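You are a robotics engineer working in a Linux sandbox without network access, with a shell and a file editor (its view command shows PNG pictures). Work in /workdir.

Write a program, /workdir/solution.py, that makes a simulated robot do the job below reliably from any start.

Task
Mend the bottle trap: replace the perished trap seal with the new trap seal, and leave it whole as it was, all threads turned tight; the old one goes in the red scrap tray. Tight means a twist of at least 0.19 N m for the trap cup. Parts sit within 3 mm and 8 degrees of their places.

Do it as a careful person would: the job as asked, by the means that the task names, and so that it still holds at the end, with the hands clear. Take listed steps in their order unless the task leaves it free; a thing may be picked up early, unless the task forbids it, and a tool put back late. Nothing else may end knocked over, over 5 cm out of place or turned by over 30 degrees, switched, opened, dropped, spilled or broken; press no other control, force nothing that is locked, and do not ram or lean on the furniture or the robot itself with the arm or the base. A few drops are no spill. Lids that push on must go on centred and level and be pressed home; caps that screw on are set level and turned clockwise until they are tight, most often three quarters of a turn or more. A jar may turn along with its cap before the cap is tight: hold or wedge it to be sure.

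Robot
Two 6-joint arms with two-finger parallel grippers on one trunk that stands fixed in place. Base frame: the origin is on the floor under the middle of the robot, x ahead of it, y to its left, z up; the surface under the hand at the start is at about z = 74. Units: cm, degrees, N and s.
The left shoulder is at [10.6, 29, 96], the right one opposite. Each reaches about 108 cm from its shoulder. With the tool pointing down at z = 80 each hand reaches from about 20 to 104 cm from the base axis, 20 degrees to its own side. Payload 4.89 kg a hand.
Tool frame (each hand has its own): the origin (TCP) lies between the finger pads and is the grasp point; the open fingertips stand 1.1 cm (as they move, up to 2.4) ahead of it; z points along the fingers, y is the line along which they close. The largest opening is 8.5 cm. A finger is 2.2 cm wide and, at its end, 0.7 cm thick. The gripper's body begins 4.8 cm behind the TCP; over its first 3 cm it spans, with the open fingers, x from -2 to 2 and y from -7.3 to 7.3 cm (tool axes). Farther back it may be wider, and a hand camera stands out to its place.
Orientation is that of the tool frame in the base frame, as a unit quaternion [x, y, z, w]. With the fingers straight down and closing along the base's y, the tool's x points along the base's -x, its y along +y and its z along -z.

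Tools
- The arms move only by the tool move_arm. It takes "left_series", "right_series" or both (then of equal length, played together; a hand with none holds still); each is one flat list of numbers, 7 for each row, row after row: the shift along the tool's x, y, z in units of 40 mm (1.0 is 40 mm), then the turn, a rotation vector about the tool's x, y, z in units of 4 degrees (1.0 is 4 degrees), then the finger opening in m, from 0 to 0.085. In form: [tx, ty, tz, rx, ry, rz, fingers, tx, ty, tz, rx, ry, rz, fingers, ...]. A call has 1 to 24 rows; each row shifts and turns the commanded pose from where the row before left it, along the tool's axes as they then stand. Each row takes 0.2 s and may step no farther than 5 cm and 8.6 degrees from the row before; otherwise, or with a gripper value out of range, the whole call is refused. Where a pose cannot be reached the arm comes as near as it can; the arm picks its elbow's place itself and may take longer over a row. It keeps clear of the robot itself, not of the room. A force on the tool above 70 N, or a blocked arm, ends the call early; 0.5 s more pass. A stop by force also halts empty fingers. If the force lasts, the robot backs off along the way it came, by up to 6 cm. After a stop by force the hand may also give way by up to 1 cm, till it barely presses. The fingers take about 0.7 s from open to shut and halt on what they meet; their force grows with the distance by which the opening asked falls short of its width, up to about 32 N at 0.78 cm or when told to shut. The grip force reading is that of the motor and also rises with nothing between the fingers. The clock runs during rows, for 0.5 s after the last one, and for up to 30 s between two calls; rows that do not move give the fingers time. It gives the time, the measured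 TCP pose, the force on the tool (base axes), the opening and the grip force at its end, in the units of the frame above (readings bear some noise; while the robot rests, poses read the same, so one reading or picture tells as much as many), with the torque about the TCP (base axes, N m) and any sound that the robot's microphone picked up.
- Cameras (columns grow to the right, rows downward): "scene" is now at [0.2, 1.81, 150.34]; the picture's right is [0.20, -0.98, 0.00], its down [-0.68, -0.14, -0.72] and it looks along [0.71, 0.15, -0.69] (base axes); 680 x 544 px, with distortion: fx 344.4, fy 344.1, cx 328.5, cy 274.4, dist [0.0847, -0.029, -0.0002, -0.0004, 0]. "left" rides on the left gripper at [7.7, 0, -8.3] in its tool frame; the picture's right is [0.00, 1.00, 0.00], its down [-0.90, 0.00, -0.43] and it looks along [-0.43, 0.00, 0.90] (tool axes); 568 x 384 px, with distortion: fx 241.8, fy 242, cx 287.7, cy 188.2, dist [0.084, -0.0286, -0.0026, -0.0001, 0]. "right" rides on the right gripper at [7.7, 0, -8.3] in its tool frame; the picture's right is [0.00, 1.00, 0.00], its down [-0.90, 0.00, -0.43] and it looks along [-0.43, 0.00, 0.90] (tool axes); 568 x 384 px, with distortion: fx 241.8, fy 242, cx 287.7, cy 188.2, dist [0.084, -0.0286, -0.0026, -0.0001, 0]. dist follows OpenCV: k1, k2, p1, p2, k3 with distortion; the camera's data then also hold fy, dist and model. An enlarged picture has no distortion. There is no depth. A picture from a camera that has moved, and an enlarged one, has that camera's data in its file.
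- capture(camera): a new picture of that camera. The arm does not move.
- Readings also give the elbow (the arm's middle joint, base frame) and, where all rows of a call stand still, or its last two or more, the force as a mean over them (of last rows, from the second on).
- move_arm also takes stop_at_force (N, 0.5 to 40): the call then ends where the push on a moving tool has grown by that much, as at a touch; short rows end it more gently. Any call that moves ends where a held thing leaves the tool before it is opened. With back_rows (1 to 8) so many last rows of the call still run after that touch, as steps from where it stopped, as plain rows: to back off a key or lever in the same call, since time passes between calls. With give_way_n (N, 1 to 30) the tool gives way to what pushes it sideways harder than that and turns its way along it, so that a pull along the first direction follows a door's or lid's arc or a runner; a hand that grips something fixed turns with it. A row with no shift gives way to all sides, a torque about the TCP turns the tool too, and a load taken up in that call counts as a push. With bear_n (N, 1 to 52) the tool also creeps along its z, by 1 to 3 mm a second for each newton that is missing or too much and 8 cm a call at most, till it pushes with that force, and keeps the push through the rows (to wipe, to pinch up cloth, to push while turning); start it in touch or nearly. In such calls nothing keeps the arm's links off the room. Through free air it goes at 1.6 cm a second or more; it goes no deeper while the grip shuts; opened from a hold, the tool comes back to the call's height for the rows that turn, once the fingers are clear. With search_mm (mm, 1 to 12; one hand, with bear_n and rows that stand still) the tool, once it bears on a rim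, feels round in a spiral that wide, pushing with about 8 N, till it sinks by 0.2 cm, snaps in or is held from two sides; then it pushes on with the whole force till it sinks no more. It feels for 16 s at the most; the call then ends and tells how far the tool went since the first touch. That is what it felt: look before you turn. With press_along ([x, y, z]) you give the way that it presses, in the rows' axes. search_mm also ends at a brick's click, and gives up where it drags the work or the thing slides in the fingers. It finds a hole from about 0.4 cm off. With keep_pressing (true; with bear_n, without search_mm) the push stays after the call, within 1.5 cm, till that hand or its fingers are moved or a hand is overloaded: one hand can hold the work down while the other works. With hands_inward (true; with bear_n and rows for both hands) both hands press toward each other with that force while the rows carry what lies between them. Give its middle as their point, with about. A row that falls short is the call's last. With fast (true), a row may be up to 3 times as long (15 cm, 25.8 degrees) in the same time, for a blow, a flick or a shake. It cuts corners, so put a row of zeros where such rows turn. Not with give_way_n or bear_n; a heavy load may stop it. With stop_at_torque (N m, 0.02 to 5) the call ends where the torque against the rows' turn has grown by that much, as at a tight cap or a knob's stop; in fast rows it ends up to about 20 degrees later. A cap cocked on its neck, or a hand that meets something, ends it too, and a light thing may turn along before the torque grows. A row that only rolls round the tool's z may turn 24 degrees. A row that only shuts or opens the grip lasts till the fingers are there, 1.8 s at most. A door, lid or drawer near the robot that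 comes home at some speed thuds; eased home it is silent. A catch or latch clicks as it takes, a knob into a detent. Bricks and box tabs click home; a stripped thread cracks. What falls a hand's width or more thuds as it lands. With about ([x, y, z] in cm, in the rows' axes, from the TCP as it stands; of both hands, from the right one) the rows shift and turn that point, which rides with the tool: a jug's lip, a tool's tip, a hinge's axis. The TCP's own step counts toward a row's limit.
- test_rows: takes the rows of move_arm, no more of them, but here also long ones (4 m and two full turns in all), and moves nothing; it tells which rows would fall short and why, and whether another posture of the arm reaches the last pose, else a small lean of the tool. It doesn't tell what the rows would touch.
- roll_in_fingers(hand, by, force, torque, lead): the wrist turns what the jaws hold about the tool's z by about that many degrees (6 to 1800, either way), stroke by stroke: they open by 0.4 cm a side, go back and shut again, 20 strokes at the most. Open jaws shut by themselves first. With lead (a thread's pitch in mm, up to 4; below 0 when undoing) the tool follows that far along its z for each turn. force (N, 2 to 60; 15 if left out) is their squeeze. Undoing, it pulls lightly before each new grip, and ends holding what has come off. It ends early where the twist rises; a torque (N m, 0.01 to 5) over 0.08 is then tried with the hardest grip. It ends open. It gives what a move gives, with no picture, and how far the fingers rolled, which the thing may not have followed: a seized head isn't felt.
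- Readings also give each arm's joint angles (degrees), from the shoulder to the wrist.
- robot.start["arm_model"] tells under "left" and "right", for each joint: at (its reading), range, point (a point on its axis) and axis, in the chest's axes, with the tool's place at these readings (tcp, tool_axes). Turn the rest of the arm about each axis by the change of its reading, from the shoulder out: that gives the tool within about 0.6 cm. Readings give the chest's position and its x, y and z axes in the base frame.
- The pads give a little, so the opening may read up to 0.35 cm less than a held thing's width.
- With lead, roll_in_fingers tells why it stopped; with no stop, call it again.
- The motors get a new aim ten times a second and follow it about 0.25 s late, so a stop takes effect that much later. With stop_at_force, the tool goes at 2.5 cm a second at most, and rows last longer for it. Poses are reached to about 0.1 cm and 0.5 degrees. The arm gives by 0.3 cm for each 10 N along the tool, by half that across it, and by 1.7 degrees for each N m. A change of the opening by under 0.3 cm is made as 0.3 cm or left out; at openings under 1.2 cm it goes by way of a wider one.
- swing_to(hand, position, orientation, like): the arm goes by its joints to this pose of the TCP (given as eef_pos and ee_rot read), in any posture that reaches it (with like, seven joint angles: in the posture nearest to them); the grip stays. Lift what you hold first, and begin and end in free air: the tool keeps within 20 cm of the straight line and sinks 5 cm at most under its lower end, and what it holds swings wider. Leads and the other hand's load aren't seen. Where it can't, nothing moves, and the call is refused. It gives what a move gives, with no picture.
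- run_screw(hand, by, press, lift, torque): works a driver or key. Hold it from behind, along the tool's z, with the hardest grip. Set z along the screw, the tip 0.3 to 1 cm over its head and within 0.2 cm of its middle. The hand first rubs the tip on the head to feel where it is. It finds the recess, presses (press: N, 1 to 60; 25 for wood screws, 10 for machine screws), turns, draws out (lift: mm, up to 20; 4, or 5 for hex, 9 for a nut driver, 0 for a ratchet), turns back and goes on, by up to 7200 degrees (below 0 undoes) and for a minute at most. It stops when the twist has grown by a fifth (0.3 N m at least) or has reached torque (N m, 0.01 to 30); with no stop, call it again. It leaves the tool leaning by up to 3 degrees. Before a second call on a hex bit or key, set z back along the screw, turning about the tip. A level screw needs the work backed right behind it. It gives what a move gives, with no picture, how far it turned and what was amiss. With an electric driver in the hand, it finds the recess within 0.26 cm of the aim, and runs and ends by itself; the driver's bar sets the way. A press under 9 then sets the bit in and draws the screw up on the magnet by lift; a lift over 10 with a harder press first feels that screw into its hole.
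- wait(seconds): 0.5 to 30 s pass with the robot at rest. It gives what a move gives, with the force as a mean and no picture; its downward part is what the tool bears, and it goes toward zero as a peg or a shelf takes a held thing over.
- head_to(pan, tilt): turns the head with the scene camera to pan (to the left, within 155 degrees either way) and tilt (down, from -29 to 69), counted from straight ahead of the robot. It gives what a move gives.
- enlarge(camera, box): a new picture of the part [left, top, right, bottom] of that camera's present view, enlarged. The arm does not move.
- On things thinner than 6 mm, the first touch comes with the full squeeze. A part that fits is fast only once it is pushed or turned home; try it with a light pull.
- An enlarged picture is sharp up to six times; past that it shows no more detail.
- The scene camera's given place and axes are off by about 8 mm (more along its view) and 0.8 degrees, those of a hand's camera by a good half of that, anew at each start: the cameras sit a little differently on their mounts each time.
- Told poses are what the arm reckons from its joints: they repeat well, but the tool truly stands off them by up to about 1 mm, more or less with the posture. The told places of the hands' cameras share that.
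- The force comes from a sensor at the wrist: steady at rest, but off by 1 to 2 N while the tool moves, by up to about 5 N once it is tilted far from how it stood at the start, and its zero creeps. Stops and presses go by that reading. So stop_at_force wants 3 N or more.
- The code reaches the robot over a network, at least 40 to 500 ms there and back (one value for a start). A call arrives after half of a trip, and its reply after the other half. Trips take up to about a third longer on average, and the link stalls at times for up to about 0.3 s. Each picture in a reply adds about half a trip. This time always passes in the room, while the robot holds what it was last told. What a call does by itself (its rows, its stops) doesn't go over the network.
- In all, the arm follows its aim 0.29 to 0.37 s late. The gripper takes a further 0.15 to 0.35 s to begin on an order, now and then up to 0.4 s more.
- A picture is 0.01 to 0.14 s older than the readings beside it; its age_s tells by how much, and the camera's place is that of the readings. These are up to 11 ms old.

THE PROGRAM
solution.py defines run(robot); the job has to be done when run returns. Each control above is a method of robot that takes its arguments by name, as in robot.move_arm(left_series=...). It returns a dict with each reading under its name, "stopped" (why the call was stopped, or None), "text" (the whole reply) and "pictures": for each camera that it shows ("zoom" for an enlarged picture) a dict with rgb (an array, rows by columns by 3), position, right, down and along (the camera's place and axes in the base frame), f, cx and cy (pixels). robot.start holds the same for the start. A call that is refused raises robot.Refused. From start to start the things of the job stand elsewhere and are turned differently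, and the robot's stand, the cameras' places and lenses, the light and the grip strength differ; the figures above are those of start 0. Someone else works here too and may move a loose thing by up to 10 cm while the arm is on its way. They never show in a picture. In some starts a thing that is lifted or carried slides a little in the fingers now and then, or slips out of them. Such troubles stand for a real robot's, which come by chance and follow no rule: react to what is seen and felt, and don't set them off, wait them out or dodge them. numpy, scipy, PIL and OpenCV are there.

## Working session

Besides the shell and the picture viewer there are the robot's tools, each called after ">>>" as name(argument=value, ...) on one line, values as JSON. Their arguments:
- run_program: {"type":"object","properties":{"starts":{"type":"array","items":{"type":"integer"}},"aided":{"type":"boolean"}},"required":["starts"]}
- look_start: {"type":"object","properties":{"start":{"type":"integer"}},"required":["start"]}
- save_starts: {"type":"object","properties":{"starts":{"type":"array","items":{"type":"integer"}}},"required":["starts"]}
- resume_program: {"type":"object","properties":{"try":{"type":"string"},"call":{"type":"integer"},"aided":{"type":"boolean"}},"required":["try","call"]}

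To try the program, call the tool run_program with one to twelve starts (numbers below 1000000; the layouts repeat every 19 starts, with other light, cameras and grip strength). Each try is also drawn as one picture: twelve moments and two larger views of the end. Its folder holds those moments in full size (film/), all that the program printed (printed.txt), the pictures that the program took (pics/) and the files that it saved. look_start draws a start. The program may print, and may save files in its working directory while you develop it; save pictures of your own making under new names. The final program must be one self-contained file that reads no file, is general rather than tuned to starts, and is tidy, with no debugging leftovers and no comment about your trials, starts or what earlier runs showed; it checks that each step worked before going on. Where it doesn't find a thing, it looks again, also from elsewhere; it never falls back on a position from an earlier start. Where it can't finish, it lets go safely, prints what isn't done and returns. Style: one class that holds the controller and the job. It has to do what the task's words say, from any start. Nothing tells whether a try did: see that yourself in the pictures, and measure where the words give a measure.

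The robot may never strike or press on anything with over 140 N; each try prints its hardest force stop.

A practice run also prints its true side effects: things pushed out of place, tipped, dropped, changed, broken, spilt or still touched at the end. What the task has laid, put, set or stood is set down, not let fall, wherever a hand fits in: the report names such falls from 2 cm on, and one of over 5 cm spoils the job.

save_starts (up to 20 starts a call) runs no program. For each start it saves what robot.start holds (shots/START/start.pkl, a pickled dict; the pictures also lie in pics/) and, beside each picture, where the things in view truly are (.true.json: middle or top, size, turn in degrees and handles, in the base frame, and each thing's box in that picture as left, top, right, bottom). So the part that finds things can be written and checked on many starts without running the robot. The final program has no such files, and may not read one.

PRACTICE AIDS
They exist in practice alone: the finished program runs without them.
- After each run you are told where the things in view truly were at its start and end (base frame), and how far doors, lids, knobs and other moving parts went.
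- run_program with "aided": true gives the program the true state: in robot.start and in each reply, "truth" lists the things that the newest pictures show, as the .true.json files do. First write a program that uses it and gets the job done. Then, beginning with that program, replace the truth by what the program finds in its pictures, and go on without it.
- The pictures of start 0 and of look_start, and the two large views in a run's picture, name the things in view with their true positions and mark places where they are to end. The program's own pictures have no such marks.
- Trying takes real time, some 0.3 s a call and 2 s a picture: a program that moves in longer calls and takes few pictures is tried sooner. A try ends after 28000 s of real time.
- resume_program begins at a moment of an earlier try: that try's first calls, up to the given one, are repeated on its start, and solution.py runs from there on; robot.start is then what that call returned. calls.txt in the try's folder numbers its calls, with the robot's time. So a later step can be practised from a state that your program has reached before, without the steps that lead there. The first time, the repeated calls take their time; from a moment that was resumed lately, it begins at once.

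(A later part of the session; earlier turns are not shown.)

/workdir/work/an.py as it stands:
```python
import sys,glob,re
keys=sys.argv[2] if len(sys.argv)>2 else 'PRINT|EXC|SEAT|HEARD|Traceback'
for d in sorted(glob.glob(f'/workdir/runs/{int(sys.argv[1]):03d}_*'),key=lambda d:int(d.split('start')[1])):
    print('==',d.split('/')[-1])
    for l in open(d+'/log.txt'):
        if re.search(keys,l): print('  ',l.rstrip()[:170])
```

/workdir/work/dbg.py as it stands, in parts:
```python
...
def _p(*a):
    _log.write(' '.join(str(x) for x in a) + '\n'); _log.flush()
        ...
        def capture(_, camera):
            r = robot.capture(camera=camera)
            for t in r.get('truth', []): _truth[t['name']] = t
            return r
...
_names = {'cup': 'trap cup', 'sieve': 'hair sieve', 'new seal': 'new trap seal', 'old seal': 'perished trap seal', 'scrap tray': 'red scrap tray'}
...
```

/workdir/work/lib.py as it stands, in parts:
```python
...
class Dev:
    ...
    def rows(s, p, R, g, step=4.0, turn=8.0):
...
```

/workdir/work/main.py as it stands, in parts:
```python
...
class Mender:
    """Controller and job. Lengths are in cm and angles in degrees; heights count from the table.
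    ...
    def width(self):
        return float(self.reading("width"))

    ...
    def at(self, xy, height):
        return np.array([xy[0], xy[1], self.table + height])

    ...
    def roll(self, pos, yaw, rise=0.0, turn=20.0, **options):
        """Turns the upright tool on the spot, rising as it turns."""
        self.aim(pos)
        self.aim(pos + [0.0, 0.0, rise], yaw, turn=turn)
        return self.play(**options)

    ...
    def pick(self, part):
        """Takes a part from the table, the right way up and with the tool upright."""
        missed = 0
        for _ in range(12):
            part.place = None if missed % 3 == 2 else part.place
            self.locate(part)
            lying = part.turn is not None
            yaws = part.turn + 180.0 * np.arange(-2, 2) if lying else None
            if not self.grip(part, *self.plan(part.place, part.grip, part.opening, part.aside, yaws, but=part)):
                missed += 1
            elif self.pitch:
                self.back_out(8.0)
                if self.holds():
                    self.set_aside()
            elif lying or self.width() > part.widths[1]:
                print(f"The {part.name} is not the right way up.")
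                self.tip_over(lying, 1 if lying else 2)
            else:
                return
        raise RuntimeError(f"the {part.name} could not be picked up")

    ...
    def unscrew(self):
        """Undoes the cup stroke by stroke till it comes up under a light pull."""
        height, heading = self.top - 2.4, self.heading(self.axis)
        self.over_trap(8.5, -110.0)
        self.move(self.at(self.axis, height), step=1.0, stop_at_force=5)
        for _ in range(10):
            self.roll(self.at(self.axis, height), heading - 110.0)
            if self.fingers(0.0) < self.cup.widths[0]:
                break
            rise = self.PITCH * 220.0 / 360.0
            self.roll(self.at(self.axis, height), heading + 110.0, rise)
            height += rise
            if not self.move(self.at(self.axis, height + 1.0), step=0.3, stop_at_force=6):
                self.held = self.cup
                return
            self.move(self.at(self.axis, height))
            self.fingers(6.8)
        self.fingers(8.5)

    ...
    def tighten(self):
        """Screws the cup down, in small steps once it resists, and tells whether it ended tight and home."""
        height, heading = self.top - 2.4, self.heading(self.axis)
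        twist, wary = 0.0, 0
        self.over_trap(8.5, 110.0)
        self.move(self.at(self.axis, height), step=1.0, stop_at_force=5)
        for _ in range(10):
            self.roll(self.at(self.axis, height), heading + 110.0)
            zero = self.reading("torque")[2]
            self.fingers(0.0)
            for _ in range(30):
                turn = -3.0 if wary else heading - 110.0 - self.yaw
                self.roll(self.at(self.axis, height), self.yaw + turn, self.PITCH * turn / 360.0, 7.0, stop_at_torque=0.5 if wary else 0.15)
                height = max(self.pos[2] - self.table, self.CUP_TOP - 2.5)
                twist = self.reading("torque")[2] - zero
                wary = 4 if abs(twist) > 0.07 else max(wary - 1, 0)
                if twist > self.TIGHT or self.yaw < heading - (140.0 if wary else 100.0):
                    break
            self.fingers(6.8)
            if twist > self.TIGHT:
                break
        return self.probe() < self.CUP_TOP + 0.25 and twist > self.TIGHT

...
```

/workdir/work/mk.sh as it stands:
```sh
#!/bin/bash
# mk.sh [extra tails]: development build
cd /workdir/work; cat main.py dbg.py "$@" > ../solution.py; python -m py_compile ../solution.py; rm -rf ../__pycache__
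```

>>> run_program(starts=[112,113,114,115,116,117,118,119,120,121,122,123], aided=true)

```text
start 112: the program ran to its end; ended at 558 s after 217 calls; force stops 0; side effects: none; picture: runs/048_start112/film.png
truly, at the start (base frame, cm): new trap seal middle [63.7, 28.0, 74.4], turned 17.0 degrees; trap cup middle [68.5, 20.0, 84.7], turned -90.0 degrees; red scrap tray top [71.4, 3.1, 74.4], turned 124.0 degrees; scrap tray middle [71.4, 3.1, 75.2], turned 124.0 degrees
truly, at the end (base frame, cm): trap cup middle [68.5, 20.0, 84.8], turned -63.0 degrees; perished trap seal middle [71.4, 3.0, 74.8], turned -51.0 degrees; red scrap tray top [71.4, 3.1, 74.4], turned 124.0 degrees; scrap tray middle [71.4, 3.1, 75.2], turned 124.0 degrees; leaflet middle [96.8, 22.8, 87.3], turned -84.0 degrees
The trap is mended.

start 113: the program ran to its end; ended at 495 s after 231 calls; force stops 0; side effects: none; picture: runs/048_start113/film.png
truly, at the start (base frame, cm): new trap seal middle [69.3, 2.2, 74.4], turned -106.0 degrees; trap cup middle [73.5, 15.0, 84.7], turned -90.0 degrees; red scrap tray top [76.5, -12.0, 74.4], turned -90.0 degrees
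truly, at the end (base frame, cm): trap cup middle [73.5, 15.0, 84.8], turned -60.0 degrees; perished trap seal middle [76.6, -12.0, 74.8], turned -134.0 degrees; red scrap tray top [76.5, -12.0, 74.4], turned -90.0 degrees; leaflet middle [103.8, 6.6, 87.3], turned -107.0 degrees; scrap tray middle [76.5, -12.0, 75.2], turned -90.0 degrees
The old seal slipped from the fingers.
The old seal is not in the tray yet.
The trap is mended.

start 114: the program ran to its end; ended at 595 s after 270 calls; force stops 0; side effects: none; picture: runs/048_start114/film.png
truly, at the start (base frame, cm): new trap seal middle [79.0, 31.2, 74.4], turned 6.0 degrees; trap cup middle [78.5, 20.0, 84.7], turned -90.0 degrees; red scrap tray top [81.5, -7.0, 74.4], turned -90.0 degrees
truly, at the end (base frame, cm): trap cup middle [78.5, 20.0, 84.8], turned -58.0 degrees; perished trap seal middle [81.4, -7.1, 74.8], turned -107.0 degrees; red scrap tray top [81.5, -7.0, 74.4], turned -90.0 degrees; leaflet middle [105.2, 11.5, 87.3], turned -76.0 degrees; scrap tray middle [81.5, -7.0, 75.2], turned -90.0 degrees
The old seal slipped from the fingers.
The old seal is not in the tray yet.
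The old seal slipped from the fingers.
The old seal is not in the tray yet.
The cup slipped from the fingers.
The trap is mended.

start 115: the program ran to its end; ended at 506 s after 212 calls; force stops 0; side effects: none; picture: runs/048_start115/film.png
truly, at the start (base frame, cm): new trap seal middle [54.4, -6.5, 74.4], turned 73.0 degrees; trap cup middle [58.5, 5.0, 84.7], turned -90.0 degrees; red scrap tray top [61.5, -22.0, 74.4], turned -90.0 degrees; scrap tray middle [61.5, -22.0, 75.2], turned -90.0 degrees; leaflet middle [80.7, -2.7, 87.3], turned -92.0 degrees
truly, at the end (base frame, cm): new trap seal middle [58.5, 5.0, 83.2], turned 71.0 degrees; trap cup middle [58.5, 5.0, 84.8], turned -75.0 degrees; perished trap seal middle [61.3, -22.1, 74.8], turned -99.0 degrees; red scrap tray top [61.5, -22.0, 74.4], turned -90.0 degrees; leaflet middle [80.7, -2.7, 87.3], turned -92.0 degrees; scrap tray middle [61.5, -22.0, 75.2], turned -90.0 degrees
The trap is mended.

start 116: the program ran to its end; ended at 482 s after 206 calls; force stops 0; side effects: none; picture: runs/048_start116/film.png
truly, at the start (base frame, cm): new trap seal middle [55.0, -7.4, 74.4], turned -87.0 degrees; trap cup middle [63.5, 10.0, 84.7], turned -90.0 degrees; red scrap tray top [66.5, -17.0, 74.4], turned -90.0 degrees; scrap tray middle [66.5, -17.0, 75.2], turned -90.0 degrees
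truly, at the end (base frame, cm): trap cup middle [63.5, 10.0, 84.8], turned -66.0 degrees; perished trap seal middle [66.6, -17.3, 74.8], turned -96.0 degrees; red scrap tray top [66.5, -17.0, 74.4], turned -90.0 degrees; leaflet middle [87.9, 12.5, 87.3], turned -79.0 degrees; scrap tray middle [66.5, -17.0, 75.2], turned -90.0 degrees
The trap is mended.

start 117: the program ran to its end; ended at 480 s after 237 calls; force stops 0; side effects: none; picture: runs/048_start117/film.png
truly, at the start (base frame, cm): new trap seal middle [78.6, -13.8, 74.4], turned 85.0 degrees; trap cup middle [78.5, 0.0, 84.7], turned -90.0 degrees; red scrap tray top [81.5, -27.0, 74.4], turned -90.0 degrees
truly, at the end (base frame, cm): new trap seal middle [78.6, 0.0, 83.2], turned 89.0 degrees; trap cup middle [78.5, 0.0, 84.8], turned -66.0 degrees; red scrap tray top [81.4, -27.0, 74.4], turned -90.0 degrees; scrap tray middle [81.4, -27.0, 75.2], turned -90.0 degrees; leaflet middle [113.6, 1.1, 87.3], turned -79.0 degrees
The old seal slipped from the fingers.
The old seal is not in the tray yet.
The trap is mended.

start 118: the program ran to its end; ended at 580 s after 245 calls; force stops 0; side effects: none; picture: runs/048_start118/film.png
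truly, at the start (base frame, cm): new trap seal middle [75.2, -0.1, 74.4], turned 176.0 degrees; trap cup middle [73.5, 15.0, 84.7], turned -90.0 degrees; red scrap tray top [64.7, -5.8, 74.4], turned -86.0 degrees; scrap tray middle [64.7, -5.8, 75.2], turned -86.0 degrees
truly, at the end (base frame, cm): trap cup middle [73.5, 15.0, 84.8], turned 22.0 degrees; perished trap seal middle [64.7, -5.8, 74.8], turned -89.0 degrees; red scrap tray top [64.7, -5.8, 74.4], turned -86.0 degrees; scrap tray middle [64.7, -5.8, 75.2], turned -86.0 degrees; leaflet middle [105.5, 7.6, 87.3], turned -105.0 degrees
The cup slipped from the fingers.
The cup is not the right way up.
The trap is mended.

start 119: the program ran to its end; ended at 512 s after 221 calls; force stops 0; side effects: none; picture: runs/048_start119/film.png
truly, at the start (base frame, cm): new trap seal middle [72.7, -1.3, 74.4], turned 137.0 degrees; trap cup middle [63.5, 10.0, 84.7], turned -90.0 degrees; red scrap tray top [66.5, -17.0, 74.4], turned -90.0 degrees; scrap tray middle [66.5, -17.0, 75.2], turned -90.0 degrees
truly, at the end (base frame, cm): trap cup middle [63.5, 10.0, 84.8], turned -71.0 degrees; perished trap seal middle [66.5, -17.0, 74.8], turned -95.0 degrees; red scrap tray top [66.5, -17.0, 74.4], turned -90.0 degrees; leaflet middle [93.5, 18.0, 87.3], turned -94.0 degrees; scrap tray middle [66.5, -17.0, 75.2], turned -90.0 degrees
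The trap is mended.

start 120: the program ran to its end; ended at 576 s after 256 calls; force stops 0; side effects: none; picture: runs/048_start120/film.png
truly, at the start (base frame, cm): new trap seal middle [62.8, 3.8, 74.4], turned -92.0 degrees; trap cup middle [73.5, 10.0, 84.7], turned -90.0 degrees; red scrap tray top [76.5, -17.0, 74.4], turned -90.0 degrees
truly, at the end (base frame, cm): trap cup middle [73.5, 10.0, 84.8], turned -53.0 degrees; perished trap seal middle [77.1, -17.3, 74.8], turned -91.0 degrees; red scrap tray top [76.5, -17.0, 74.4], turned -90.0 degrees; leaflet middle [107.3, 10.5, 87.3], turned -83.0 degrees; scrap tray middle [76.5, -17.0, 75.2], turned -90.0 degrees
The trap is mended.

start 121: the program ran to its end; ended at 488 s after 227 calls; force stops 0; side effects: none; picture: runs/048_start121/film.png
truly, at the start (base frame, cm): new trap seal middle [48.5, -1.4, 74.4], turned 109.0 degrees; trap cup middle [58.5, 0.0, 84.7], turned -90.0 degrees; red scrap tray top [61.5, -27.0, 74.4], turned -90.0 degrees; scrap tray middle [61.5, -27.0, 75.2], turned -90.0 degrees; leaflet middle [81.4, -13.5, 87.3], turned -96.0 degrees
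truly, at the end (base frame, cm): new trap seal middle [58.5, 0.0, 83.2], turned 110.0 degrees; trap cup middle [58.5, 0.0, 84.8], turned -70.0 degrees; perished trap seal middle [61.5, -27.0, 74.8], turned -81.0 degrees; red scrap tray top [61.5, -27.0, 74.4], turned -90.0 degrees; leaflet middle [81.4, -13.5, 87.3], turned -96.0 degrees; scrap tray middle [61.5, -27.0, 75.2], turned -90.0 degrees
The new seal was not where it had been seen.
The trap is mended.

start 122: the program ran to its end; ended at 476 s after 228 calls; force stops 0; side effects: none; picture: runs/048_start122/film.png
truly, at the start (base frame, cm): new trap seal middle [59.8, 26.9, 74.4], turned -28.0 degrees; trap cup middle [63.5, 15.0, 84.7], turned -90.0 degrees; red scrap tray top [66.5, -12.0, 74.4], turned -90.0 degrees; scrap tray middle [66.5, -12.0, 75.2], turned -90.0 degrees; leaflet middle [96.9, 27.0, 87.3], turned -92.0 degrees
truly, at the end (base frame, cm): trap cup middle [63.5, 15.0, 84.8], turned -64.0 degrees; perished trap seal middle [66.6, -12.1, 74.8], turned -92.0 degrees; red scrap tray top [66.5, -12.0, 74.4], turned -90.0 degrees; scrap tray middle [66.5, -12.0, 75.2], turned -90.0 degrees; leaflet middle [96.9, 27.0, 87.3], turned -92.0 degrees
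The cup was not where it had been seen.
The trap is mended.

start 123: the program ran to its end; ended at 452 s after 207 calls; force stops 0; side effects: none; picture: runs/048_start123/film.png
truly, at the start (base frame, cm): new trap seal middle [87.3, 23.6, 74.4], turned 39.0 degrees; trap cup middle [78.5, 20.0, 84.7], turned -90.0 degrees; red scrap tray top [84.2, 5.7, 74.4], turned 41.0 degrees
truly, at the end (base frame, cm): trap cup middle [78.5, 20.0, 84.8], turned -54.0 degrees; perished trap seal middle [84.2, 5.7, 74.8], turned -150.0 degrees; red scrap tray top [84.2, 5.7, 74.4], turned 41.0 degrees; scrap tray middle [84.2, 5.7, 75.2], turned 41.0 degrees; leaflet middle [107.7, 18.0, 87.3], turned -101.0 degrees
The trap is mended.
```

```bash
cd /workdir; python work/an.py 48 'TWIST|SEAT' | awk '/==/{printf "\n%s ", $2; next} {printf "%s", $0}' | sed 's/  */ /g; s/SEAT//g; s/tilt 0//g' | cut -c1-200; echo; for s in 113 114 117; do echo == $s; awk '/lift_sieve/{f=1} /press_seal/{n++} f{print} /sight new seal/{if(f) exit}' runs/048_start$s/log.txt | grep -v '^ *spot\|plan' | cut -c1-170; done; grep -c . runs/048_start120/log.txt; grep -v 'spot\|plan\|ERR' runs/048_start120/log.txt | cut -c1-120 | tail -32
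```

```text
048_start112  new seal [-0.09 0.01 9.2 ]   sieve [-0.09 0.01 11.5 ]   cup [ 0.01 0.01 10.8 ]  TWIST 0.34
048_start113  new seal [-0.01 0.01 9.2 ]   sieve [-0.01 -0.09 11.5 ]   cup [-0.01 0.01 10.8 ]  TWIST 0.31
048_start114  new seal [-0.1 0.1 9.2]   sieve [-0. -0.1 11.5]   cup [-0. -0. 10.8]  TWIST 0.30
048_start115  new seal [-0.09 -0.02 9.2 ]   sieve [ 0.01 -0.02 11.5 ]   cup [ 0.01 -0.02 10.8 ]  TWIST 0.35
048_start116  new seal [-0.02 -0.15 9.2 ]   sieve [-0.02 -0.05 11.5 ]   cup [-0.02 -0.05 10.8 ]  TWIST 0.33
048_start117  new seal [ 0.1 -0.01 9.2 ]   sieve [-0. -0.11 11.5 ]   cup [-0. -0.01 10.8 ]  TWIST 0.35
048_start118  new seal [ 0.06 -0.1 9.2 ]   sieve [-0.04 -0. 11.5 ]   cup [ 0.06 -0. 10.8 ]  TWIST 0.36
048_start119  new seal [-0.06 -0.05 9.2 ]   sieve [-0.06 -0.15 11.5 ]   cup [-0.06 -0.05 10.8 ]  TWIST 0.33
048_start120  new seal [0.01 0.15 9.2 ]   sieve [ 0.01 -0.05 11.5 ]   cup [ 0.01 0.05 10.8 ]  TWIST 0.33
048_start121  new seal [-0.01 0.1 9.2 ]   sieve [ 0.09 -0.1 11.5 ]   cup [-0.01 -0. 10.8 ]  TWIST 0.30
048_start122  new seal [-0.01 -0.02 9.2 ]   sieve [ 0.09 -0.02 11.5 ]   cup [-0.01 -0.02 10.8 ]  TWIST 0.35
048_start123  new seal [-0.02 -0.05 9.2 ]   sieve [-0.12 -0.05 11.5 ]   cup [-0.02 -0.05 10.8 ]  TWIST 0.31

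== 113
 156.1 lift_sieve -> None h 12.49 w 3.85 ff 25.7 yaw 101
 156.1 free_place sieve (0.00) -> ([76.28 30.75] 121.67) 
 163.0 lower [76.28 30.75 76.89] 121.67 0.00 -> True h 2.90 w 3.85 ff 26.9 yaw 122
 175.5 probe -> 11.78 
 184.8 sight scrap tray [ 77.09 -11.97] -> True [ 76.53 -12.01] 90 bias [-0.23 -0.53]
   ERR scrap tray [ 0.03 -0.01] z 74.4 tilt None
   STOP 201.2 stopped in row 2 (left hand): the held thing left the tool; the commanded pose is now the measured o 3.6
   STOP 204.7 stopped in row 1 (left hand): the held thing left the tool; the commanded pose is now the measured o 3.46
 205.7 pull_seal old seal 0.00 -> None h 16.49 w 3.46 ff 0.1 yaw -11
PRINT The old seal slipped from the fingers.
PRINT The old seal is not in the tray yet.
   empty 3.71 0.1
 217.5 press_seal -> -0.04 
 228.2 sight scrap tray [ 76.53 -12.01] -> True [ 76.53 -12.01] 90 bias [-0.24 -0.54]
   ERR scrap tray [ 0.03 -0.01] z 74.4 tilt None
   STOP 246.4 stopped in row 2 (left hand): the held thing left the tool; the commanded pose is now the measured o 3.6
 250.2 pull_seal old seal 90.00 -> None h 16.51 w 3.56 ff 1.7 yaw 79
 257.1 lower [ 76.53 -12.01  77.09] 31.17 0.00 -> True h 2.69 w 3.60 ff 2.5 yaw 31
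 262.6 seal_in_tray -> True 
 272.9 sight new seal [69.56  2.01] -> True [69.33  2.2 ] None bias [-0.14 -0.5 ]
== 114
 163.4 lift_sieve -> None h 12.51 w 3.80 ff 27.5 yaw 107
 163.4 free_place sieve (0.00) -> ([66.25 30.29] 91.51) 
 170.3 lower [66.25 30.29 76.96] 91.51 0.00 -> True h 2.87 w 3.80 ff 26.7 yaw 92
 183.4 probe -> 11.79 
 193.4 sight scrap tray [81.31 -6.93] -> True [81.44 -6.99] 90 bias [-0.03 -0.04]
   ERR scrap tray [-0.06  0.01] z 74.4 tilt None
   STOP 209.2 stopped in row 2 (left hand): the held thing left the tool; the commanded pose is now the measured o 3.52
 212.0 pull_seal old seal 0.00 -> None h 16.51 w 3.47 ff 0.1 yaw -7
PRINT The old seal slipped from the fingers.
PRINT The old seal is not in the tray yet.
   empty 3.75 0.0
 224.6 press_seal -> 0.02 
 235.8 sight scrap tray [81.44 -6.99] -> True [81.44 -6.99] 90 bias [-0.05 -0.03]
   ERR scrap tray [-0.06  0.01] z 74.4 tilt None
   STOP 255.3 stopped in row 2 (left hand): the held thing left the tool; the commanded pose is now the measured o 3.61
   STOP 259.1 stopped in row 1 (left hand): the held thing left the tool; the commanded pose is now the measured o 3.29
 260.9 pull_seal old seal 90.00 -> None h 16.47 w 3.61 ff 0.2 yaw 83
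PRINT The old seal slipped from the fingers.
PRINT The old seal is not in the tray yet.
   empty 3.61 0.0
 272.4 press_seal -> 1.00 
 282.2 sight scrap tray [81.44 -6.99] -> True [81.41 -7.02] 90 bias [ 0.01 -0.04]
   ERR scrap tray [-0.09 -0.02] z 74.4 tilt None
 300.2 pull_seal old seal 0.00 -> None h 16.50 w 3.61 ff 1.9 yaw -7
 307.3 lower [81.41 -7.02 77.16] -24.52 15.00 -> True h 2.92 w 3.61 ff 2.3 yaw -25
 313.0 seal_in_tray -> True 
 325.0 sight new seal [78.77 31.27] -> True [78.98 31.24] None bias [ 0.11 -0.06]
== 117
 147.9 lift_sieve -> None h 12.49 w 3.84 ff 25.1 yaw 141
 147.9 free_place sieve (0.00) -> ([59.71  6.85] 151.73) 
 154.7 lower [59.71  6.85 76.93] 151.73 0.00 -> True h 2.85 w 3.84 ff 24.4 yaw 152
 166.7 probe -> 11.78 
 175.3 sight scrap tray [ 81.48 -27.01] -> True [ 81.56 -26.99] 90 bias [0.17 0.17]
   ERR scrap tray [0.06 0.01] z 74.4 tilt None
   STOP 190.1 stopped in row 2 (right hand): the held thing left the tool; the commanded pose is now the measured  3.36
   STOP 193.4 stopped in row 1 (right hand): the held thing left the tool; the commanded pose is now the measured  3.44
 194.3 pull_seal old seal 0.00 -> None h 16.53 w 3.44 ff 0.0 yaw 21
PRINT The old seal slipped from the fingers.
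PRINT The old seal is not in the tray yet.
   empty 3.76 0.1
   STOP 204.5 stopped in row 2 (right hand): the held thing left the tool; the commanded pose is now the measured  3.72
 205.4 press_seal -> 1.48 
 215.2 sight scrap tray [ 81.56 -26.99] -> True [ 81.55 -26.98] 90 bias [0.17 0.17]
   ERR scrap tray [0.05 0.02] z 74.4 tilt None
   STOP 235.2 stopped in row 4 (right hand): the held thing left the tool; the commanded pose is now the measured  3.36
   STOP 237.9 stopped in row 1 (right hand): the held thing left the tool; the commanded pose is now the measured  3.65
 239.5 pull_seal old seal 90.00 -> None h 16.52 w 3.59 ff 1.5 yaw 111
 247.4 lower [ 81.55 -26.98  77.13] 31.29 0.00 -> True h 2.68 w 3.59 ff 1.9 yaw 31
 251.4 seal_in_tray -> True 
 261.7 sight new seal [ 78.42 -13.72] -> True [ 78.65 -13.69] None bias [0.31 0.13]
111
   torque stop 472.3 [ 0.08  0.04 -0.01] [ 0.3 -0.3  1.1]
   torque stop 473.9 [ 0.05  0.09 -0.02] [ 0.5 -0.3  0.8]
   torque stop 475.7 [ 0.08  0.09 -0.01] [ 0.4 -0.4  1. ]
   torque stop 477.2 [ 0.1   0.13 -0.02] [ 0.8 -0.7  0.9]
   torque stop 478.8 [ 0.02  0.08 -0.02] [ 0.4 -0.2  0.4]
   torque stop 480.3 [ 0.02  0.13 -0.02] [ 1.1 -0.3  1.1]
   torque stop 481.8 [ 0.    0.06 -0.03] [ 0.3 -0.1  0.5]
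   torque stop 483.2 [ 0.03  0.09 -0.02] [ 0.6 -0.3  1.1]
   torque stop 484.9 [ 0.06  0.07 -0.01] [ 0.3 -0.3  0.4]
   torque stop 486.3 [ 0.    0.09 -0.02] [ 0.6 -0.1  0.7]
   torque stop 487.8 [ 0.04  0.08 -0.03] [ 0.4 -0.4  1.1]
   torque stop 489.3 [ 0.04  0.16 -0.02] [ 0.8 -0.3  1.3]
   torque stop 490.9 [ 0.08  0.07 -0.02] [ 0.5 -0.6  0.9]
   torque stop 492.4 [-0.02  0.06 -0.04] [0.2 0.2 0.5]
   torque stop 493.9 [ 0.02  0.11 -0.02] [0.7 0.  1.2]
   torque stop 495.4 [ 0.07  0.06 -0.01] [ 0.3 -0.5  0.7]
   torque stop 497.0 [ 0.06  0.14 -0.01] [ 0.9 -0.3  0.4]
   torque stop 498.5 [ 0.    0.11 -0.03] [0.6 0.  0.5]
   torque stop 540.6 [ 0.03  0.02 -0.01] [-0.2 -0.6  1.1]
   torque stop 542.2 [ 0.02  0.1  -0.03] [ 0.  -0.5  0.5]
   torque stop 543.7 [ 0.02  0.04 -0.01] [-0.3 -0.4  1.2]
   torque stop 545.1 [ 0.05  0.02 -0.02] [-0.4 -0.8  0.4]
   torque stop 546.5 [-0.01  0.04 -0.02] [-0.1 -0.4  1. ]
   torque stop 548.0 [-0.07  0.03 -0.04] [-0.4 -0.1  0.4]
   torque stop 549.5 [ 0.03  0.05 -0.04] [-0.1 -0.6  0.1]
   torque stop 551.0 [-0.03  0.01 -0.05] [-0.6 -0.3  0.6]
   torque stop 552.4 [ 0.    0.01 -0.06] [-0.5 -0.4  1.2]
 571.3 probe -> 14.05 
 571.3 tighten -> True 
   SEAT cup [ 0.01  0.05 10.8 ] tilt 0
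   TWIST 0.33
PRINT The trap is mended.
```

```bash
cd /workdir/work; python - <<'EOF'
s=open('main.py').read()
def rep(a,b):
    global s
    assert s.count(a)==1,(s.count(a),a)
    s=s.replace(a,b)
rep('''        for _ in range(10):
            self.roll(self.at(self.axis, height), heading + 110.0)
''','''        for _ in range(12):
            self.roll(self.at(self.axis, height), heading + 110.0)
''')
rep("            for _ in range(30):\n","            for _ in range(60):\n")
open('main.py','w').write(s)
EOF
cat > h3.py <<'EOF'

# ---- stress harness: lets held parts go on the way
_rng = np.random.default_rng()
_budget = {'old seal': 1, 'new seal': 1, 'sieve': 1, 'cup': 0}
_travel = Mender.travel
def _travel2(self, *a, **k):
    self._drop = self.held is not None and _budget.get(self.held.name, 0) > 0 and _rng.random() < (0.6 if self.held.name in ('sieve', 'cup') else 1.0)
    return _travel(self, *a, **k)
Mender.travel = _travel2
_play3 = Mender.play
def _play4(self, **o):
    if getattr(self, '_drop', False) and len(self.rows) > 4 and not o:
        self._drop = False; _budget[self.held.name] -= 1
        k = int(_rng.integers(1, len(self.rows) - 1))
        wide = min(self.width() + 2.5, 8.5) / 100
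        for r in self.rows[k:k + 4]: r[6] = wide
        self.rows += [[0.0] * 6 + [wide]] * 2 + [[0.0] * 6 + [self.opening / 100]] * 5
        name = self.held.name
        r = _play3(self, **o)
        _p('   DROP', self.state['t'], name, k)
        for t in self.robot.capture(camera='scene').get('truth', []) + self.robot.capture(camera=self.hand).get('truth', []):
            if t['name'] == _names[name]: _p('   DROP at', np.array(t['centre']) - [*self.axis, 74], 'tilt', t.get('tilt')); break
        return r
    return _play3(self, **o)
Mender.play = _play4
EOF
./mk.sh h3.py
```

```text
(no output)
```

>>> run_program(starts=[124,125,126,127,128,129,130,131,132,133,134,135], aided=true)

```text
start 124: the program ran to its end; ended at 763 s after 364 calls; force stops 0; side effects: none; picture: runs/049_start124/film.png
truly, at the start (base frame, cm): new trap seal middle [52.9, -8.2, 74.4], turned -108.0 degrees; trap cup middle [58.5, 5.0, 84.7], turned -90.0 degrees; red scrap tray top [61.5, -22.0, 74.4], turned -90.0 degrees; leaflet middle [78.9, 13.1, 87.3], turned -99.0 degrees; scrap tray middle [61.5, -22.0, 75.2], turned -90.0 degrees
truly, at the end (base frame, cm): new trap seal middle [58.5, 4.9, 83.2], turned -92.0 degrees; trap cup middle [58.5, 5.0, 84.8], turned -84.0 degrees; perished trap seal middle [61.6, -21.9, 74.8], turned 40.0 degrees; red scrap tray top [61.5, -22.0, 74.4], turned -90.0 degrees; leaflet middle [78.9, 13.1, 87.3], turned -99.0 degrees; scrap tray middle [61.5, -22.0, 75.2], turned -90.0 degrees
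The sieve slipped from the fingers.
The old seal slipped from the fingers.
The old seal is not in the tray yet.
The new seal slipped from the fingers.
The sieve is not the right way up.
The sieve was not where it had been seen.
The trap is mended.

start 125: the program ran to its end; ended at 380 s after 200 calls; force stops 0; side effects: hk seal old was dropped, not set down; picture: runs/049_start125/film.png
truly, at the start (base frame, cm): new trap seal middle [55.6, -12.9, 74.4], turned 86.0 degrees; trap cup middle [63.5, 0.0, 84.7], turned -90.0 degrees; red scrap tray top [66.5, -27.0, 74.4], turned -90.0 degrees; scrap tray middle [66.5, -27.0, 75.2], turned -90.0 degrees; leaflet middle [84.4, -2.9, 87.3], turned -90.0 degrees
truly, at the end (base frame, cm): new trap seal middle [55.6, -12.9, 74.4], turned 86.0 degrees; hair sieve middle [44.8, -6.8, 75.9], turned -93.0 degrees; trap cup middle [48.5, 5.6, 77.3], turned -87.0 degrees; perished trap seal middle [18.9, 7.3, 5.0], turned -102.0 degrees; red scrap tray top [66.5, -27.0, 74.4], turned -90.0 degrees
The sieve slipped from the fingers.
The old seal slipped from the fingers.
The old seal is not in the tray yet.
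Stopped: the arm did not get where it was sent (out of reach). Not done: put the old seal in the scrap tray, fit the new seal, put the sieve back, screw the cup on tight.

start 126: the program ran to its end; ended at 715 s after 302 calls; force stops 0; side effects: none; picture: runs/049_start126/film.png
truly, at the start (base frame, cm): new trap seal middle [84.2, 4.2, 74.4], turned -89.0 degrees; trap cup middle [73.5, 5.0, 84.7], turned -90.0 degrees; red scrap tray top [76.5, -22.0, 74.4], turned -90.0 degrees
truly, at the end (base frame, cm): new trap seal middle [73.5, 5.1, 83.2], turned -90.0 degrees; trap cup middle [73.5, 5.0, 84.8], turned -59.0 degrees; red scrap tray top [76.5, -22.0, 74.4], turned -90.0 degrees; leaflet middle [106.7, 10.4, 87.3], turned -90.0 degrees; scrap tray middle [76.5, -22.0, 75.2], turned -90.0 degrees
The sieve slipped from the fingers.
The old seal slipped from the fingers.
The old seal is not in the tray yet.
The new seal slipped from the fingers.
The sieve was not where it had been seen.
The trap is mended.

start 127: the program ran to its end; ended at 650 s after 381 calls; force stops 0; side effects: hk seal old was dropped, not set down; picture: runs/049_start127/film.png
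truly, at the start (base frame, cm): new trap seal middle [63.3, -6.3, 74.4], turned 149.0 degrees; trap cup middle [73.5, 5.0, 84.7], turned -90.0 degrees; red scrap tray top [76.5, -22.0, 74.4], turned -90.0 degrees; scrap tray middle [76.5, -22.0, 75.2], turned -90.0 degrees
truly, at the end (base frame, cm): new trap seal middle [63.3, -6.3, 74.4], turned 149.0 degrees; hair sieve middle [70.2, -7.9, 75.9], turned 94.0 degrees; trap cup middle [57.4, 5.2, 77.3], turned -90.0 degrees; perished trap seal middle [74.5, -4.6, 74.4], turned -87.0 degrees; red scrap tray top [76.5, -22.0, 74.4], turned -90.0 degrees; leaflet middle [99.9, -1.1, 87.3], turned -77.0 degrees; scrap tray middle [76.5, -22.0, 75.2], turned -90.0 degrees
The sieve slipped from the fingers.
The old seal slipped from the fingers.
The old seal is not in the tray yet.
The old seal was not where it had been seen.
The old seal was not where it had been seen.
The old seal was not where it had been seen.
The old seal was not where it had been seen.
The old seal was not where it had been seen.
The old seal was not where it had been seen.
The old seal was not where it had been seen.
The old seal was not where it had been seen.
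The old seal was not where it had been seen.
The old seal was not where it had been seen.
The old seal was not where it had been seen.
The old seal was not where it had been seen.
Stopped: the old seal could not be picked up. Not done: put the old seal in the scrap tray, fit the new seal, put the sieve back, screw the cup on tight.

start 128: the program ran to its end; ended at 763 s after 357 calls; force stops 0; side effects: hk seal old was dropped, not set down; picture: runs/049_start128/film.png
truly, at the start (base frame, cm): new trap seal middle [82.8, 14.3, 74.4], turned 136.0 degrees; trap cup middle [68.5, 20.0, 84.7], turned -90.0 degrees; red scrap tray top [71.5, -7.0, 74.4], turned -90.0 degrees
truly, at the end (base frame, cm): trap cup middle [68.5, 20.0, 84.7], turned -70.0 degrees; perished trap seal middle [71.7, -7.0, 74.8], turned -109.0 degrees; red scrap tray top [71.5, -7.0, 74.4], turned -90.0 degrees; leaflet middle [100.7, 17.6, 87.3], turned -94.0 degrees; scrap tray middle [71.5, -7.0, 75.2], turned -90.0 degrees
The sieve slipped from the fingers.
The old seal slipped from the fingers.
The old seal is not in the tray yet.
The new seal slipped from the fingers.
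The sieve is not the right way up.
The sieve is not the right way up.
The trap is mended.

start 129: the program ran to its end; ended at 591 s after 282 calls; force stops 0; side effects: none; picture: runs/049_start129/film.png
truly, at the start (base frame, cm): new trap seal middle [64.0, -8.1, 74.4], turned -121.0 degrees; trap cup middle [68.5, 5.0, 84.7], turned -90.0 degrees; red scrap tray top [71.5, -22.0, 74.4], turned -90.0 degrees; scrap tray middle [71.5, -22.0, 75.2], turned -90.0 degrees
truly, at the end (base frame, cm): new trap seal middle [68.6, 5.0, 83.2], turned -120.0 degrees; trap cup middle [68.5, 5.0, 84.8], turned -77.0 degrees; perished trap seal middle [71.4, -21.9, 74.8], turned -90.0 degrees; red scrap tray top [71.5, -22.0, 74.4], turned -90.0 degrees; leaflet middle [97.4, 11.1, 87.3], turned -85.0 degrees; scrap tray middle [71.5, -22.0, 75.2], turned -90.0 degrees
The sieve slipped from the fingers.
The old seal slipped from the fingers.
The old seal is not in the tray yet.
The new seal slipped from the fingers.
The trap is mended.

start 130: the program ran to its end; ended at 351 s after 218 calls; force stops 0; side effects: hk sieve on the floor; picture: runs/049_start130/film.png
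truly, at the start (base frame, cm): new trap seal middle [52.5, 6.8, 74.4], turned -164.0 degrees; trap cup middle [63.5, 5.0, 84.7], turned -90.0 degrees; red scrap tray top [66.5, -22.0, 74.4], turned -90.0 degrees; scrap tray middle [66.5, -22.0, 75.2], turned -90.0 degrees
truly, at the end (base frame, cm): new trap seal middle [52.5, 6.8, 74.4], turned -164.0 degrees; hair sieve middle [36.5, 7.5, 2.1], turned -118.0 degrees; trap cup middle [51.1, -5.1, 77.3], turned -65.0 degrees; perished trap seal middle [63.4, 5.1, 83.2], turned -90.0 degrees; red scrap tray top [66.5, -22.0, 74.4], turned -90.0 degrees
The sieve slipped from the fingers.
Stopped: the arm did not get where it was sent (out of reach). Not done: take the sieve off, put the old seal in the scrap tray, fit the new seal, put the sieve back, screw the cup on tight.

start 131: the program ran to its end; ended at 376 s after 215 calls; force stops 0; side effects: hk seal old was dropped, not set down; picture: runs/049_start131/film.png
truly, at the start (base frame, cm): new trap seal middle [63.7, 28.0, 74.4], turned 17.0 degrees; trap cup middle [68.5, 20.0, 84.7], turned -90.0 degrees; red scrap tray top [71.4, 3.1, 74.4], turned 124.0 degrees; scrap tray middle [71.4, 3.1, 75.2], turned 124.0 degrees
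truly, at the end (base frame, cm): new trap seal middle [63.7, 28.0, 74.4], turned 17.0 degrees; hair sieve middle [76.5, 33.9, 75.9], turned -100.0 degrees; trap cup middle [53.5, 14.5, 77.3], turned -68.0 degrees; perished trap seal middle [79.1, -30.3, 74.4], turned 15.0 degrees; red scrap tray top [71.4, 3.1, 74.4], turned 124.0 degrees
The old seal slipped from the fingers.
The old seal is not in the tray yet.
The old seal slipped from the fingers.
The old seal is not in the tray yet.
Stopped: the old seal is not to be seen. Not done: put the old seal in the scrap tray, fit the new seal, put the sieve back, screw the cup on tight.

start 132: the program ran to its end; ended at 588 s after 374 calls; force stops 0; side effects: hk seal old was dropped, not set down; picture: runs/049_start132/film.png
truly, at the start (base frame, cm): new trap seal middle [69.3, 2.2, 74.4], turned -106.0 degrees; trap cup middle [73.5, 15.0, 84.7], turned -90.0 degrees; red scrap tray top [76.5, -12.0, 74.4], turned -90.0 degrees; scrap tray middle [76.5, -12.0, 75.2], turned -90.0 degrees
truly, at the end (base frame, cm): new trap seal middle [69.3, 2.2, 74.4], turned -106.0 degrees; trap cup middle [58.4, 9.6, 77.3], turned -72.0 degrees; perished trap seal middle [74.8, 6.7, 74.4], turned 77.0 degrees; red scrap tray top [76.5, -12.0, 74.4], turned -90.0 degrees; scrap tray middle [76.5, -12.0, 75.2], turned -90.0 degrees; leaflet middle [103.8, 6.6, 87.3], turned -107.0 degrees
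The sieve slipped from the fingers.
The old seal slipped from the fingers.
The old seal is not in the tray yet.
The old seal was not where it had been seen.
The old seal was not where it had been seen.
The old seal was not where it had been seen.
The old seal was not where it had been seen.
The old seal was not where it had been seen.
The old seal was not where it had been seen.
The old seal was not where it had been seen.
The old seal was not where it had been seen.
The old seal was not where it had been seen.
The old seal was not where it had been seen.
The old seal was not where it had been seen.
The old seal was not where it had been seen.
Stopped: the old seal could not be picked up. Not done: put the old seal in the scrap tray, fit the new seal, put the sieve back, screw the cup on tight.

start 133: the program ran to its end; ended at 852 s after 442 calls; force stops 0; side effects: none; picture: runs/049_start133/film.png
truly, at the start (base frame, cm): new trap seal middle [79.0, 31.2, 74.4], turned 6.0 degrees; trap cup middle [78.5, 20.0, 84.7], turned -90.0 degrees; red scrap tray top [81.5, -7.0, 74.4], turned -90.0 degrees; scrap tray middle [81.5, -7.0, 75.2], turned -90.0 degrees
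truly, at the end (base frame, cm): trap cup middle [78.5, 20.0, 84.8], turned -58.0 degrees; perished trap seal middle [81.6, -7.0, 74.8], turned 79.0 degrees; red scrap tray top [81.5, -7.0, 74.4], turned -90.0 degrees; leaflet middle [105.2, 11.5, 87.3], turned -76.0 degrees; scrap tray middle [81.5, -7.0, 75.2], turned -90.0 degrees
The old seal slipped from the fingers.
The old seal is not in the tray yet.
The old seal slipped from the fingers.
The old seal is not in the tray yet.
The old seal slipped from the fingers.
The old seal is not in the tray yet.
The old seal slipped from the fingers.
The old seal is not in the tray yet.
The new seal slipped from the fingers.
The sieve slipped from the fingers.
The sieve is not the right way up.
The sieve is not the right way up.
The trap is mended.

start 134: the program ran to its end; ended at 737 s after 311 calls; force stops 0; side effects: none; picture: runs/049_start134/film.png
truly, at the start (base frame, cm): new trap seal middle [54.4, -6.5, 74.4], turned 73.0 degrees; trap cup middle [58.5, 5.0, 84.7], turned -90.0 degrees; red scrap tray top [61.5, -22.0, 74.4], turned -90.0 degrees; scrap tray middle [61.5, -22.0, 75.2], turned -90.0 degrees; leaflet middle [80.7, -2.7, 87.3], turned -92.0 degrees
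truly, at the end (base frame, cm): new trap seal middle [58.6, 5.1, 83.2], turned 61.0 degrees; trap cup middle [58.5, 5.0, 84.8], turned -74.0 degrees; perished trap seal middle [61.1, -21.9, 74.8], turned 159.0 degrees; red scrap tray top [61.5, -22.0, 74.4], turned -90.0 degrees; leaflet middle [80.7, -2.7, 87.3], turned -92.0 degrees; scrap tray middle [61.5, -22.0, 75.2], turned -90.0 degrees
The old seal slipped from the fingers.
The old seal is not in the tray yet.
The old seal slipped from the fingers.
The old seal is not in the tray yet.
The new seal slipped from the fingers.
The trap is mended.

start 135: the program ran to its end; ended at 378 s after 220 calls; force stops 0; side effects: none; picture: runs/049_start135/film.png
truly, at the start (base frame, cm): new trap seal middle [55.0, -7.4, 74.4], turned -87.0 degrees; trap cup middle [63.5, 10.0, 84.7], turned -90.0 degrees; red scrap tray top [66.5, -17.0, 74.4], turned -90.0 degrees; scrap tray middle [66.5, -17.0, 75.2], turned -90.0 degrees
truly, at the end (base frame, cm): new trap seal middle [65.3, -8.4, 76.4], turned -156.0 degrees; hair sieve middle [60.7, 25.8, 75.9], turned -125.0 degrees; trap cup middle [48.4, 4.5, 77.3], turned -75.0 degrees; perished trap seal middle [66.6, -17.0, 74.8], turned -66.0 degrees; red scrap tray top [66.6, -17.1, 74.4], turned -91.0 degrees
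The old seal slipped from the fingers.
The old seal is not in the tray yet.
The new seal slipped from the fingers.
Stopped: the new seal is not to be seen. Not done: fit the new seal, put the sieve back, screw the cup on tight.
```

```bash
cd /workdir; python work/an.py 49 'DROP|Stopped|STOP.*(limit|blocked)' | cut -c1-140; for s in 127; do echo == $s; awk '/DROP.*old/{f=1} f{print}' runs/049_start$s/log.txt | head -42| cut -c1-170; done
```

```text
== 049_start124
      DROP 169.2 sieve 10
      DROP at [-10.13  -2.84   1.9 ] tilt 180
      DROP 239.2 old seal 3
      DROP at [  7.77 -15.04   0.4 ] tilt 180
      DROP 356.7 new seal 9
      DROP at [ -7.73 -19.24   0.4 ] tilt 0
== 049_start125
      DROP 169.2 sieve 3
      DROP at [-0.05 -0.08 11.5 ] tilt 0
      DROP 249.2 old seal 1
   PRINT Stopped: the arm did not get where it was sent (out of reach). Not done: put the old seal in the scrap tray, fit the new seal, put 
== 049_start126
      DROP 180.8 sieve 3
      DROP 264.3 old seal 2
      DROP at [ -8.02 -29.4    0.4 ] tilt 180
      DROP 372.2 new seal 4
      DROP at [ 8.98 -0.6   0.4 ] tilt 0
== 049_start127
      DROP 165.4 sieve 4
      DROP at [ -3.31 -12.87   1.9 ] tilt 180
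      DROP 230.4 old seal 3
      DROP at [ 0.99 -9.57  0.4 ] tilt 0
   PRINT Stopped: the old seal could not be picked up. Not done: put the old seal in the scrap tray, fit the new seal, put the sieve back, s
== 049_start128
      DROP 170.0 sieve 10
      DROP at [ 7.31 27.32  2.1 ] tilt 96
      DROP 262.2 old seal 9
      DROP at [  3.11 -27.98   0.8 ] tilt 0
      DROP 354.6 new seal 4
      DROP at [13.21  2.72  0.4 ] tilt 180
== 049_start129
      DROP 169.5 sieve 12
      DROP at [-19.53  -4.92   1.9 ] tilt 0
      DROP 227.2 old seal 11
      DROP at [  2.97 -26.92   0.8 ] tilt 0
      DROP 308.7 new seal 2
      DROP at [ -6.33 -13.22   0.4 ] tilt 0
== 049_start130
      DROP 156.6 sieve 5
      DROP at [-26.9    2.77 -71.9 ] tilt 96
   PRINT Stopped: the arm did not get where it was sent (out of reach). Not done: take the sieve off, put the old seal in the scrap tray, fi
== 049_start131
      DROP 249.1 old seal 3
      DROP at [ 10.62 -50.32   0.4 ] tilt 0
   PRINT Stopped: the old seal is not to be seen. Not done: put the old seal in the scrap tray, fit the new seal, put the sieve back, screw 
== 049_start132
      DROP 154.3 sieve 5
      DROP at [ 1.26 23.35  1.9 ] tilt 180
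      DROP 218.1 old seal 4
      DROP at [ 1.26 -8.35  0.4 ] tilt 180
   PRINT Stopped: the old seal could not be picked up. Not done: put the old seal in the scrap tray, fit the new seal, put the sieve back, s
== 049_start133
      DROP 203.7 old seal 3
      DROP at [ -2.5  -11.43   0.4 ] tilt 180
      DROP 429.2 new seal 3
      DROP at [ 3.1  10.17  0.4 ] tilt 0
      DROP 520.4 sieve 12
      DROP at [-23.8    3.47   2.1 ] tilt 96
== 049_start134
      DROP 309.1 old seal 3
      DROP at [  1.11 -22.8    1.8 ] tilt 151
      DROP 426.1 new seal 11
      DROP at [-22.79  -9.9    1.8 ] tilt 138
== 049_start135
      DROP 203.6 old seal 2
      DROP at [  3.04 -17.92   0.4 ] tilt 0
      DROP 290.9 new seal 8
      DROP at [  1.74 -18.42   2.4 ] tilt 90
   PRINT Stopped: the new seal is not to be seen. Not done: fit the new seal, put the sieve back, screw the cup on tight.
== 127
   DROP 230.4 old seal 3
   DROP at [ 0.99 -9.57  0.4 ] tilt 0
PRINT The old seal slipped from the fingers.
 235.4 lower [ 76.4  -22.06  77.13] 20.33 0.00 -> False h 26.02 w 3.51 ff 0.1 yaw 20
PRINT The old seal is not in the tray yet.
   empty 3.51 0.0
 250.0 press_seal -> None 
         spot old seal [  0.34  79.36 -27.64] None first 0.34 rest 0.00
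         spot old seal [  0.3   73.66 -17.14] None first 0.30 rest 0.00
         spot old seal [  0.34  74.16 -17.94] None first 0.34 rest 0.00
 260.3 sight old seal [ 76.36 -22.04] -> False [ 76.36 -22.04] None bias [0.34 0.52]
 277.9 guesses old seal views -> ([74.25 -4.05]) 
         spot old seal [ 0.58 75.05 -4.15] None first 0.58 rest 0.00
         spot old seal [ 0.58 73.75 -4.55] None first 0.58 rest 0.00
         spot old seal [ 0.77 74.35 -5.55] None first 0.77 rest 0.00
 287.0 sight old seal [74.25 -4.05] -> True [74.46 -4.78] None bias [0.58 0.54]
   ERR old seal [-0.04 -0.18] z 74.4 tilt 0
 287.0 plan [74.46 -4.78] 2.88 3.00 1.83 None -> ([73.09 -3.58 76.91] 48.70 0.00) 
         spot old seal [ 0.02 74.66 -4.08] None first 0.02 rest 0.00
PRINT The old seal was not where it had been seen.
 300.5 grip old seal [73.09 -3.58 76.91] 48.70 0.00 -> False h 13.85 w 2.95 ff 0.1 yaw 49
         spot old seal [ 0.76 74.36 -5.58] None first 0.76 rest 0.00
         spot old seal [ 0.59 73.76 -4.58] None first 0.59 rest 0.00
         spot old seal [ 0.55 75.06 -4.18] None first 0.55 rest 0.00
 310.5 sight old seal [74.46 -4.78] -> True [74.47 -4.82] None bias [0.59 0.53]
   ERR old seal [-0.03 -0.22] z 74.4 tilt 0
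 310.5 plan [74.47 -4.82] 2.88 3.00 1.83 None -> ([73.1  -3.61 76.91] 48.67 0.00) 
         spot old seal [ 0.03 74.57 -4.12] None first 0.03 rest 0.00
PRINT The old seal was not where it had been seen.
 326.1 grip old seal [73.1  -3.61 76.91] 48.67 0.00 -> False h 13.88 w 2.95 ff 0.2 yaw 49
 343.3 guesses old seal views -> ([73.14 -3.91]) 
         spot old seal [ 0.74 74.34 -5.51] None first 0.74 rest 0.00
         spot old seal [ 0.54 73.64 -4.51] None first 0.54 rest 0.00
         spot old seal [ 0.57 74.94 -4.11] None first 0.57 rest 0.00
 352.4 sight old seal [73.14 -3.91] -> True [74.39 -4.74] None bias [0.61 0.51]
   ERR old seal [-0.11 -0.14] z 74.4 tilt 0
 352.4 plan [74.39 -4.74] 2.88 3.00 1.83 None -> ([73.01 -3.53 76.91] 48.74 0.00) 
         spot old seal [ 0.03 74.69 -4.14] None first 0.03 rest 0.00
PRINT The old seal was not where it had been seen.
 367.8 grip old seal [73.01 -3.53 76.91] 48.74 0.00 -> False h 13.86 w 2.95 ff 0.0 yaw 49
         spot old seal [ 0.78 74.39 -5.54] None first 0.78 rest 0.00
         spot old seal [ 0.6  73.79 -4.54] None first 0.60 rest 0.00
```

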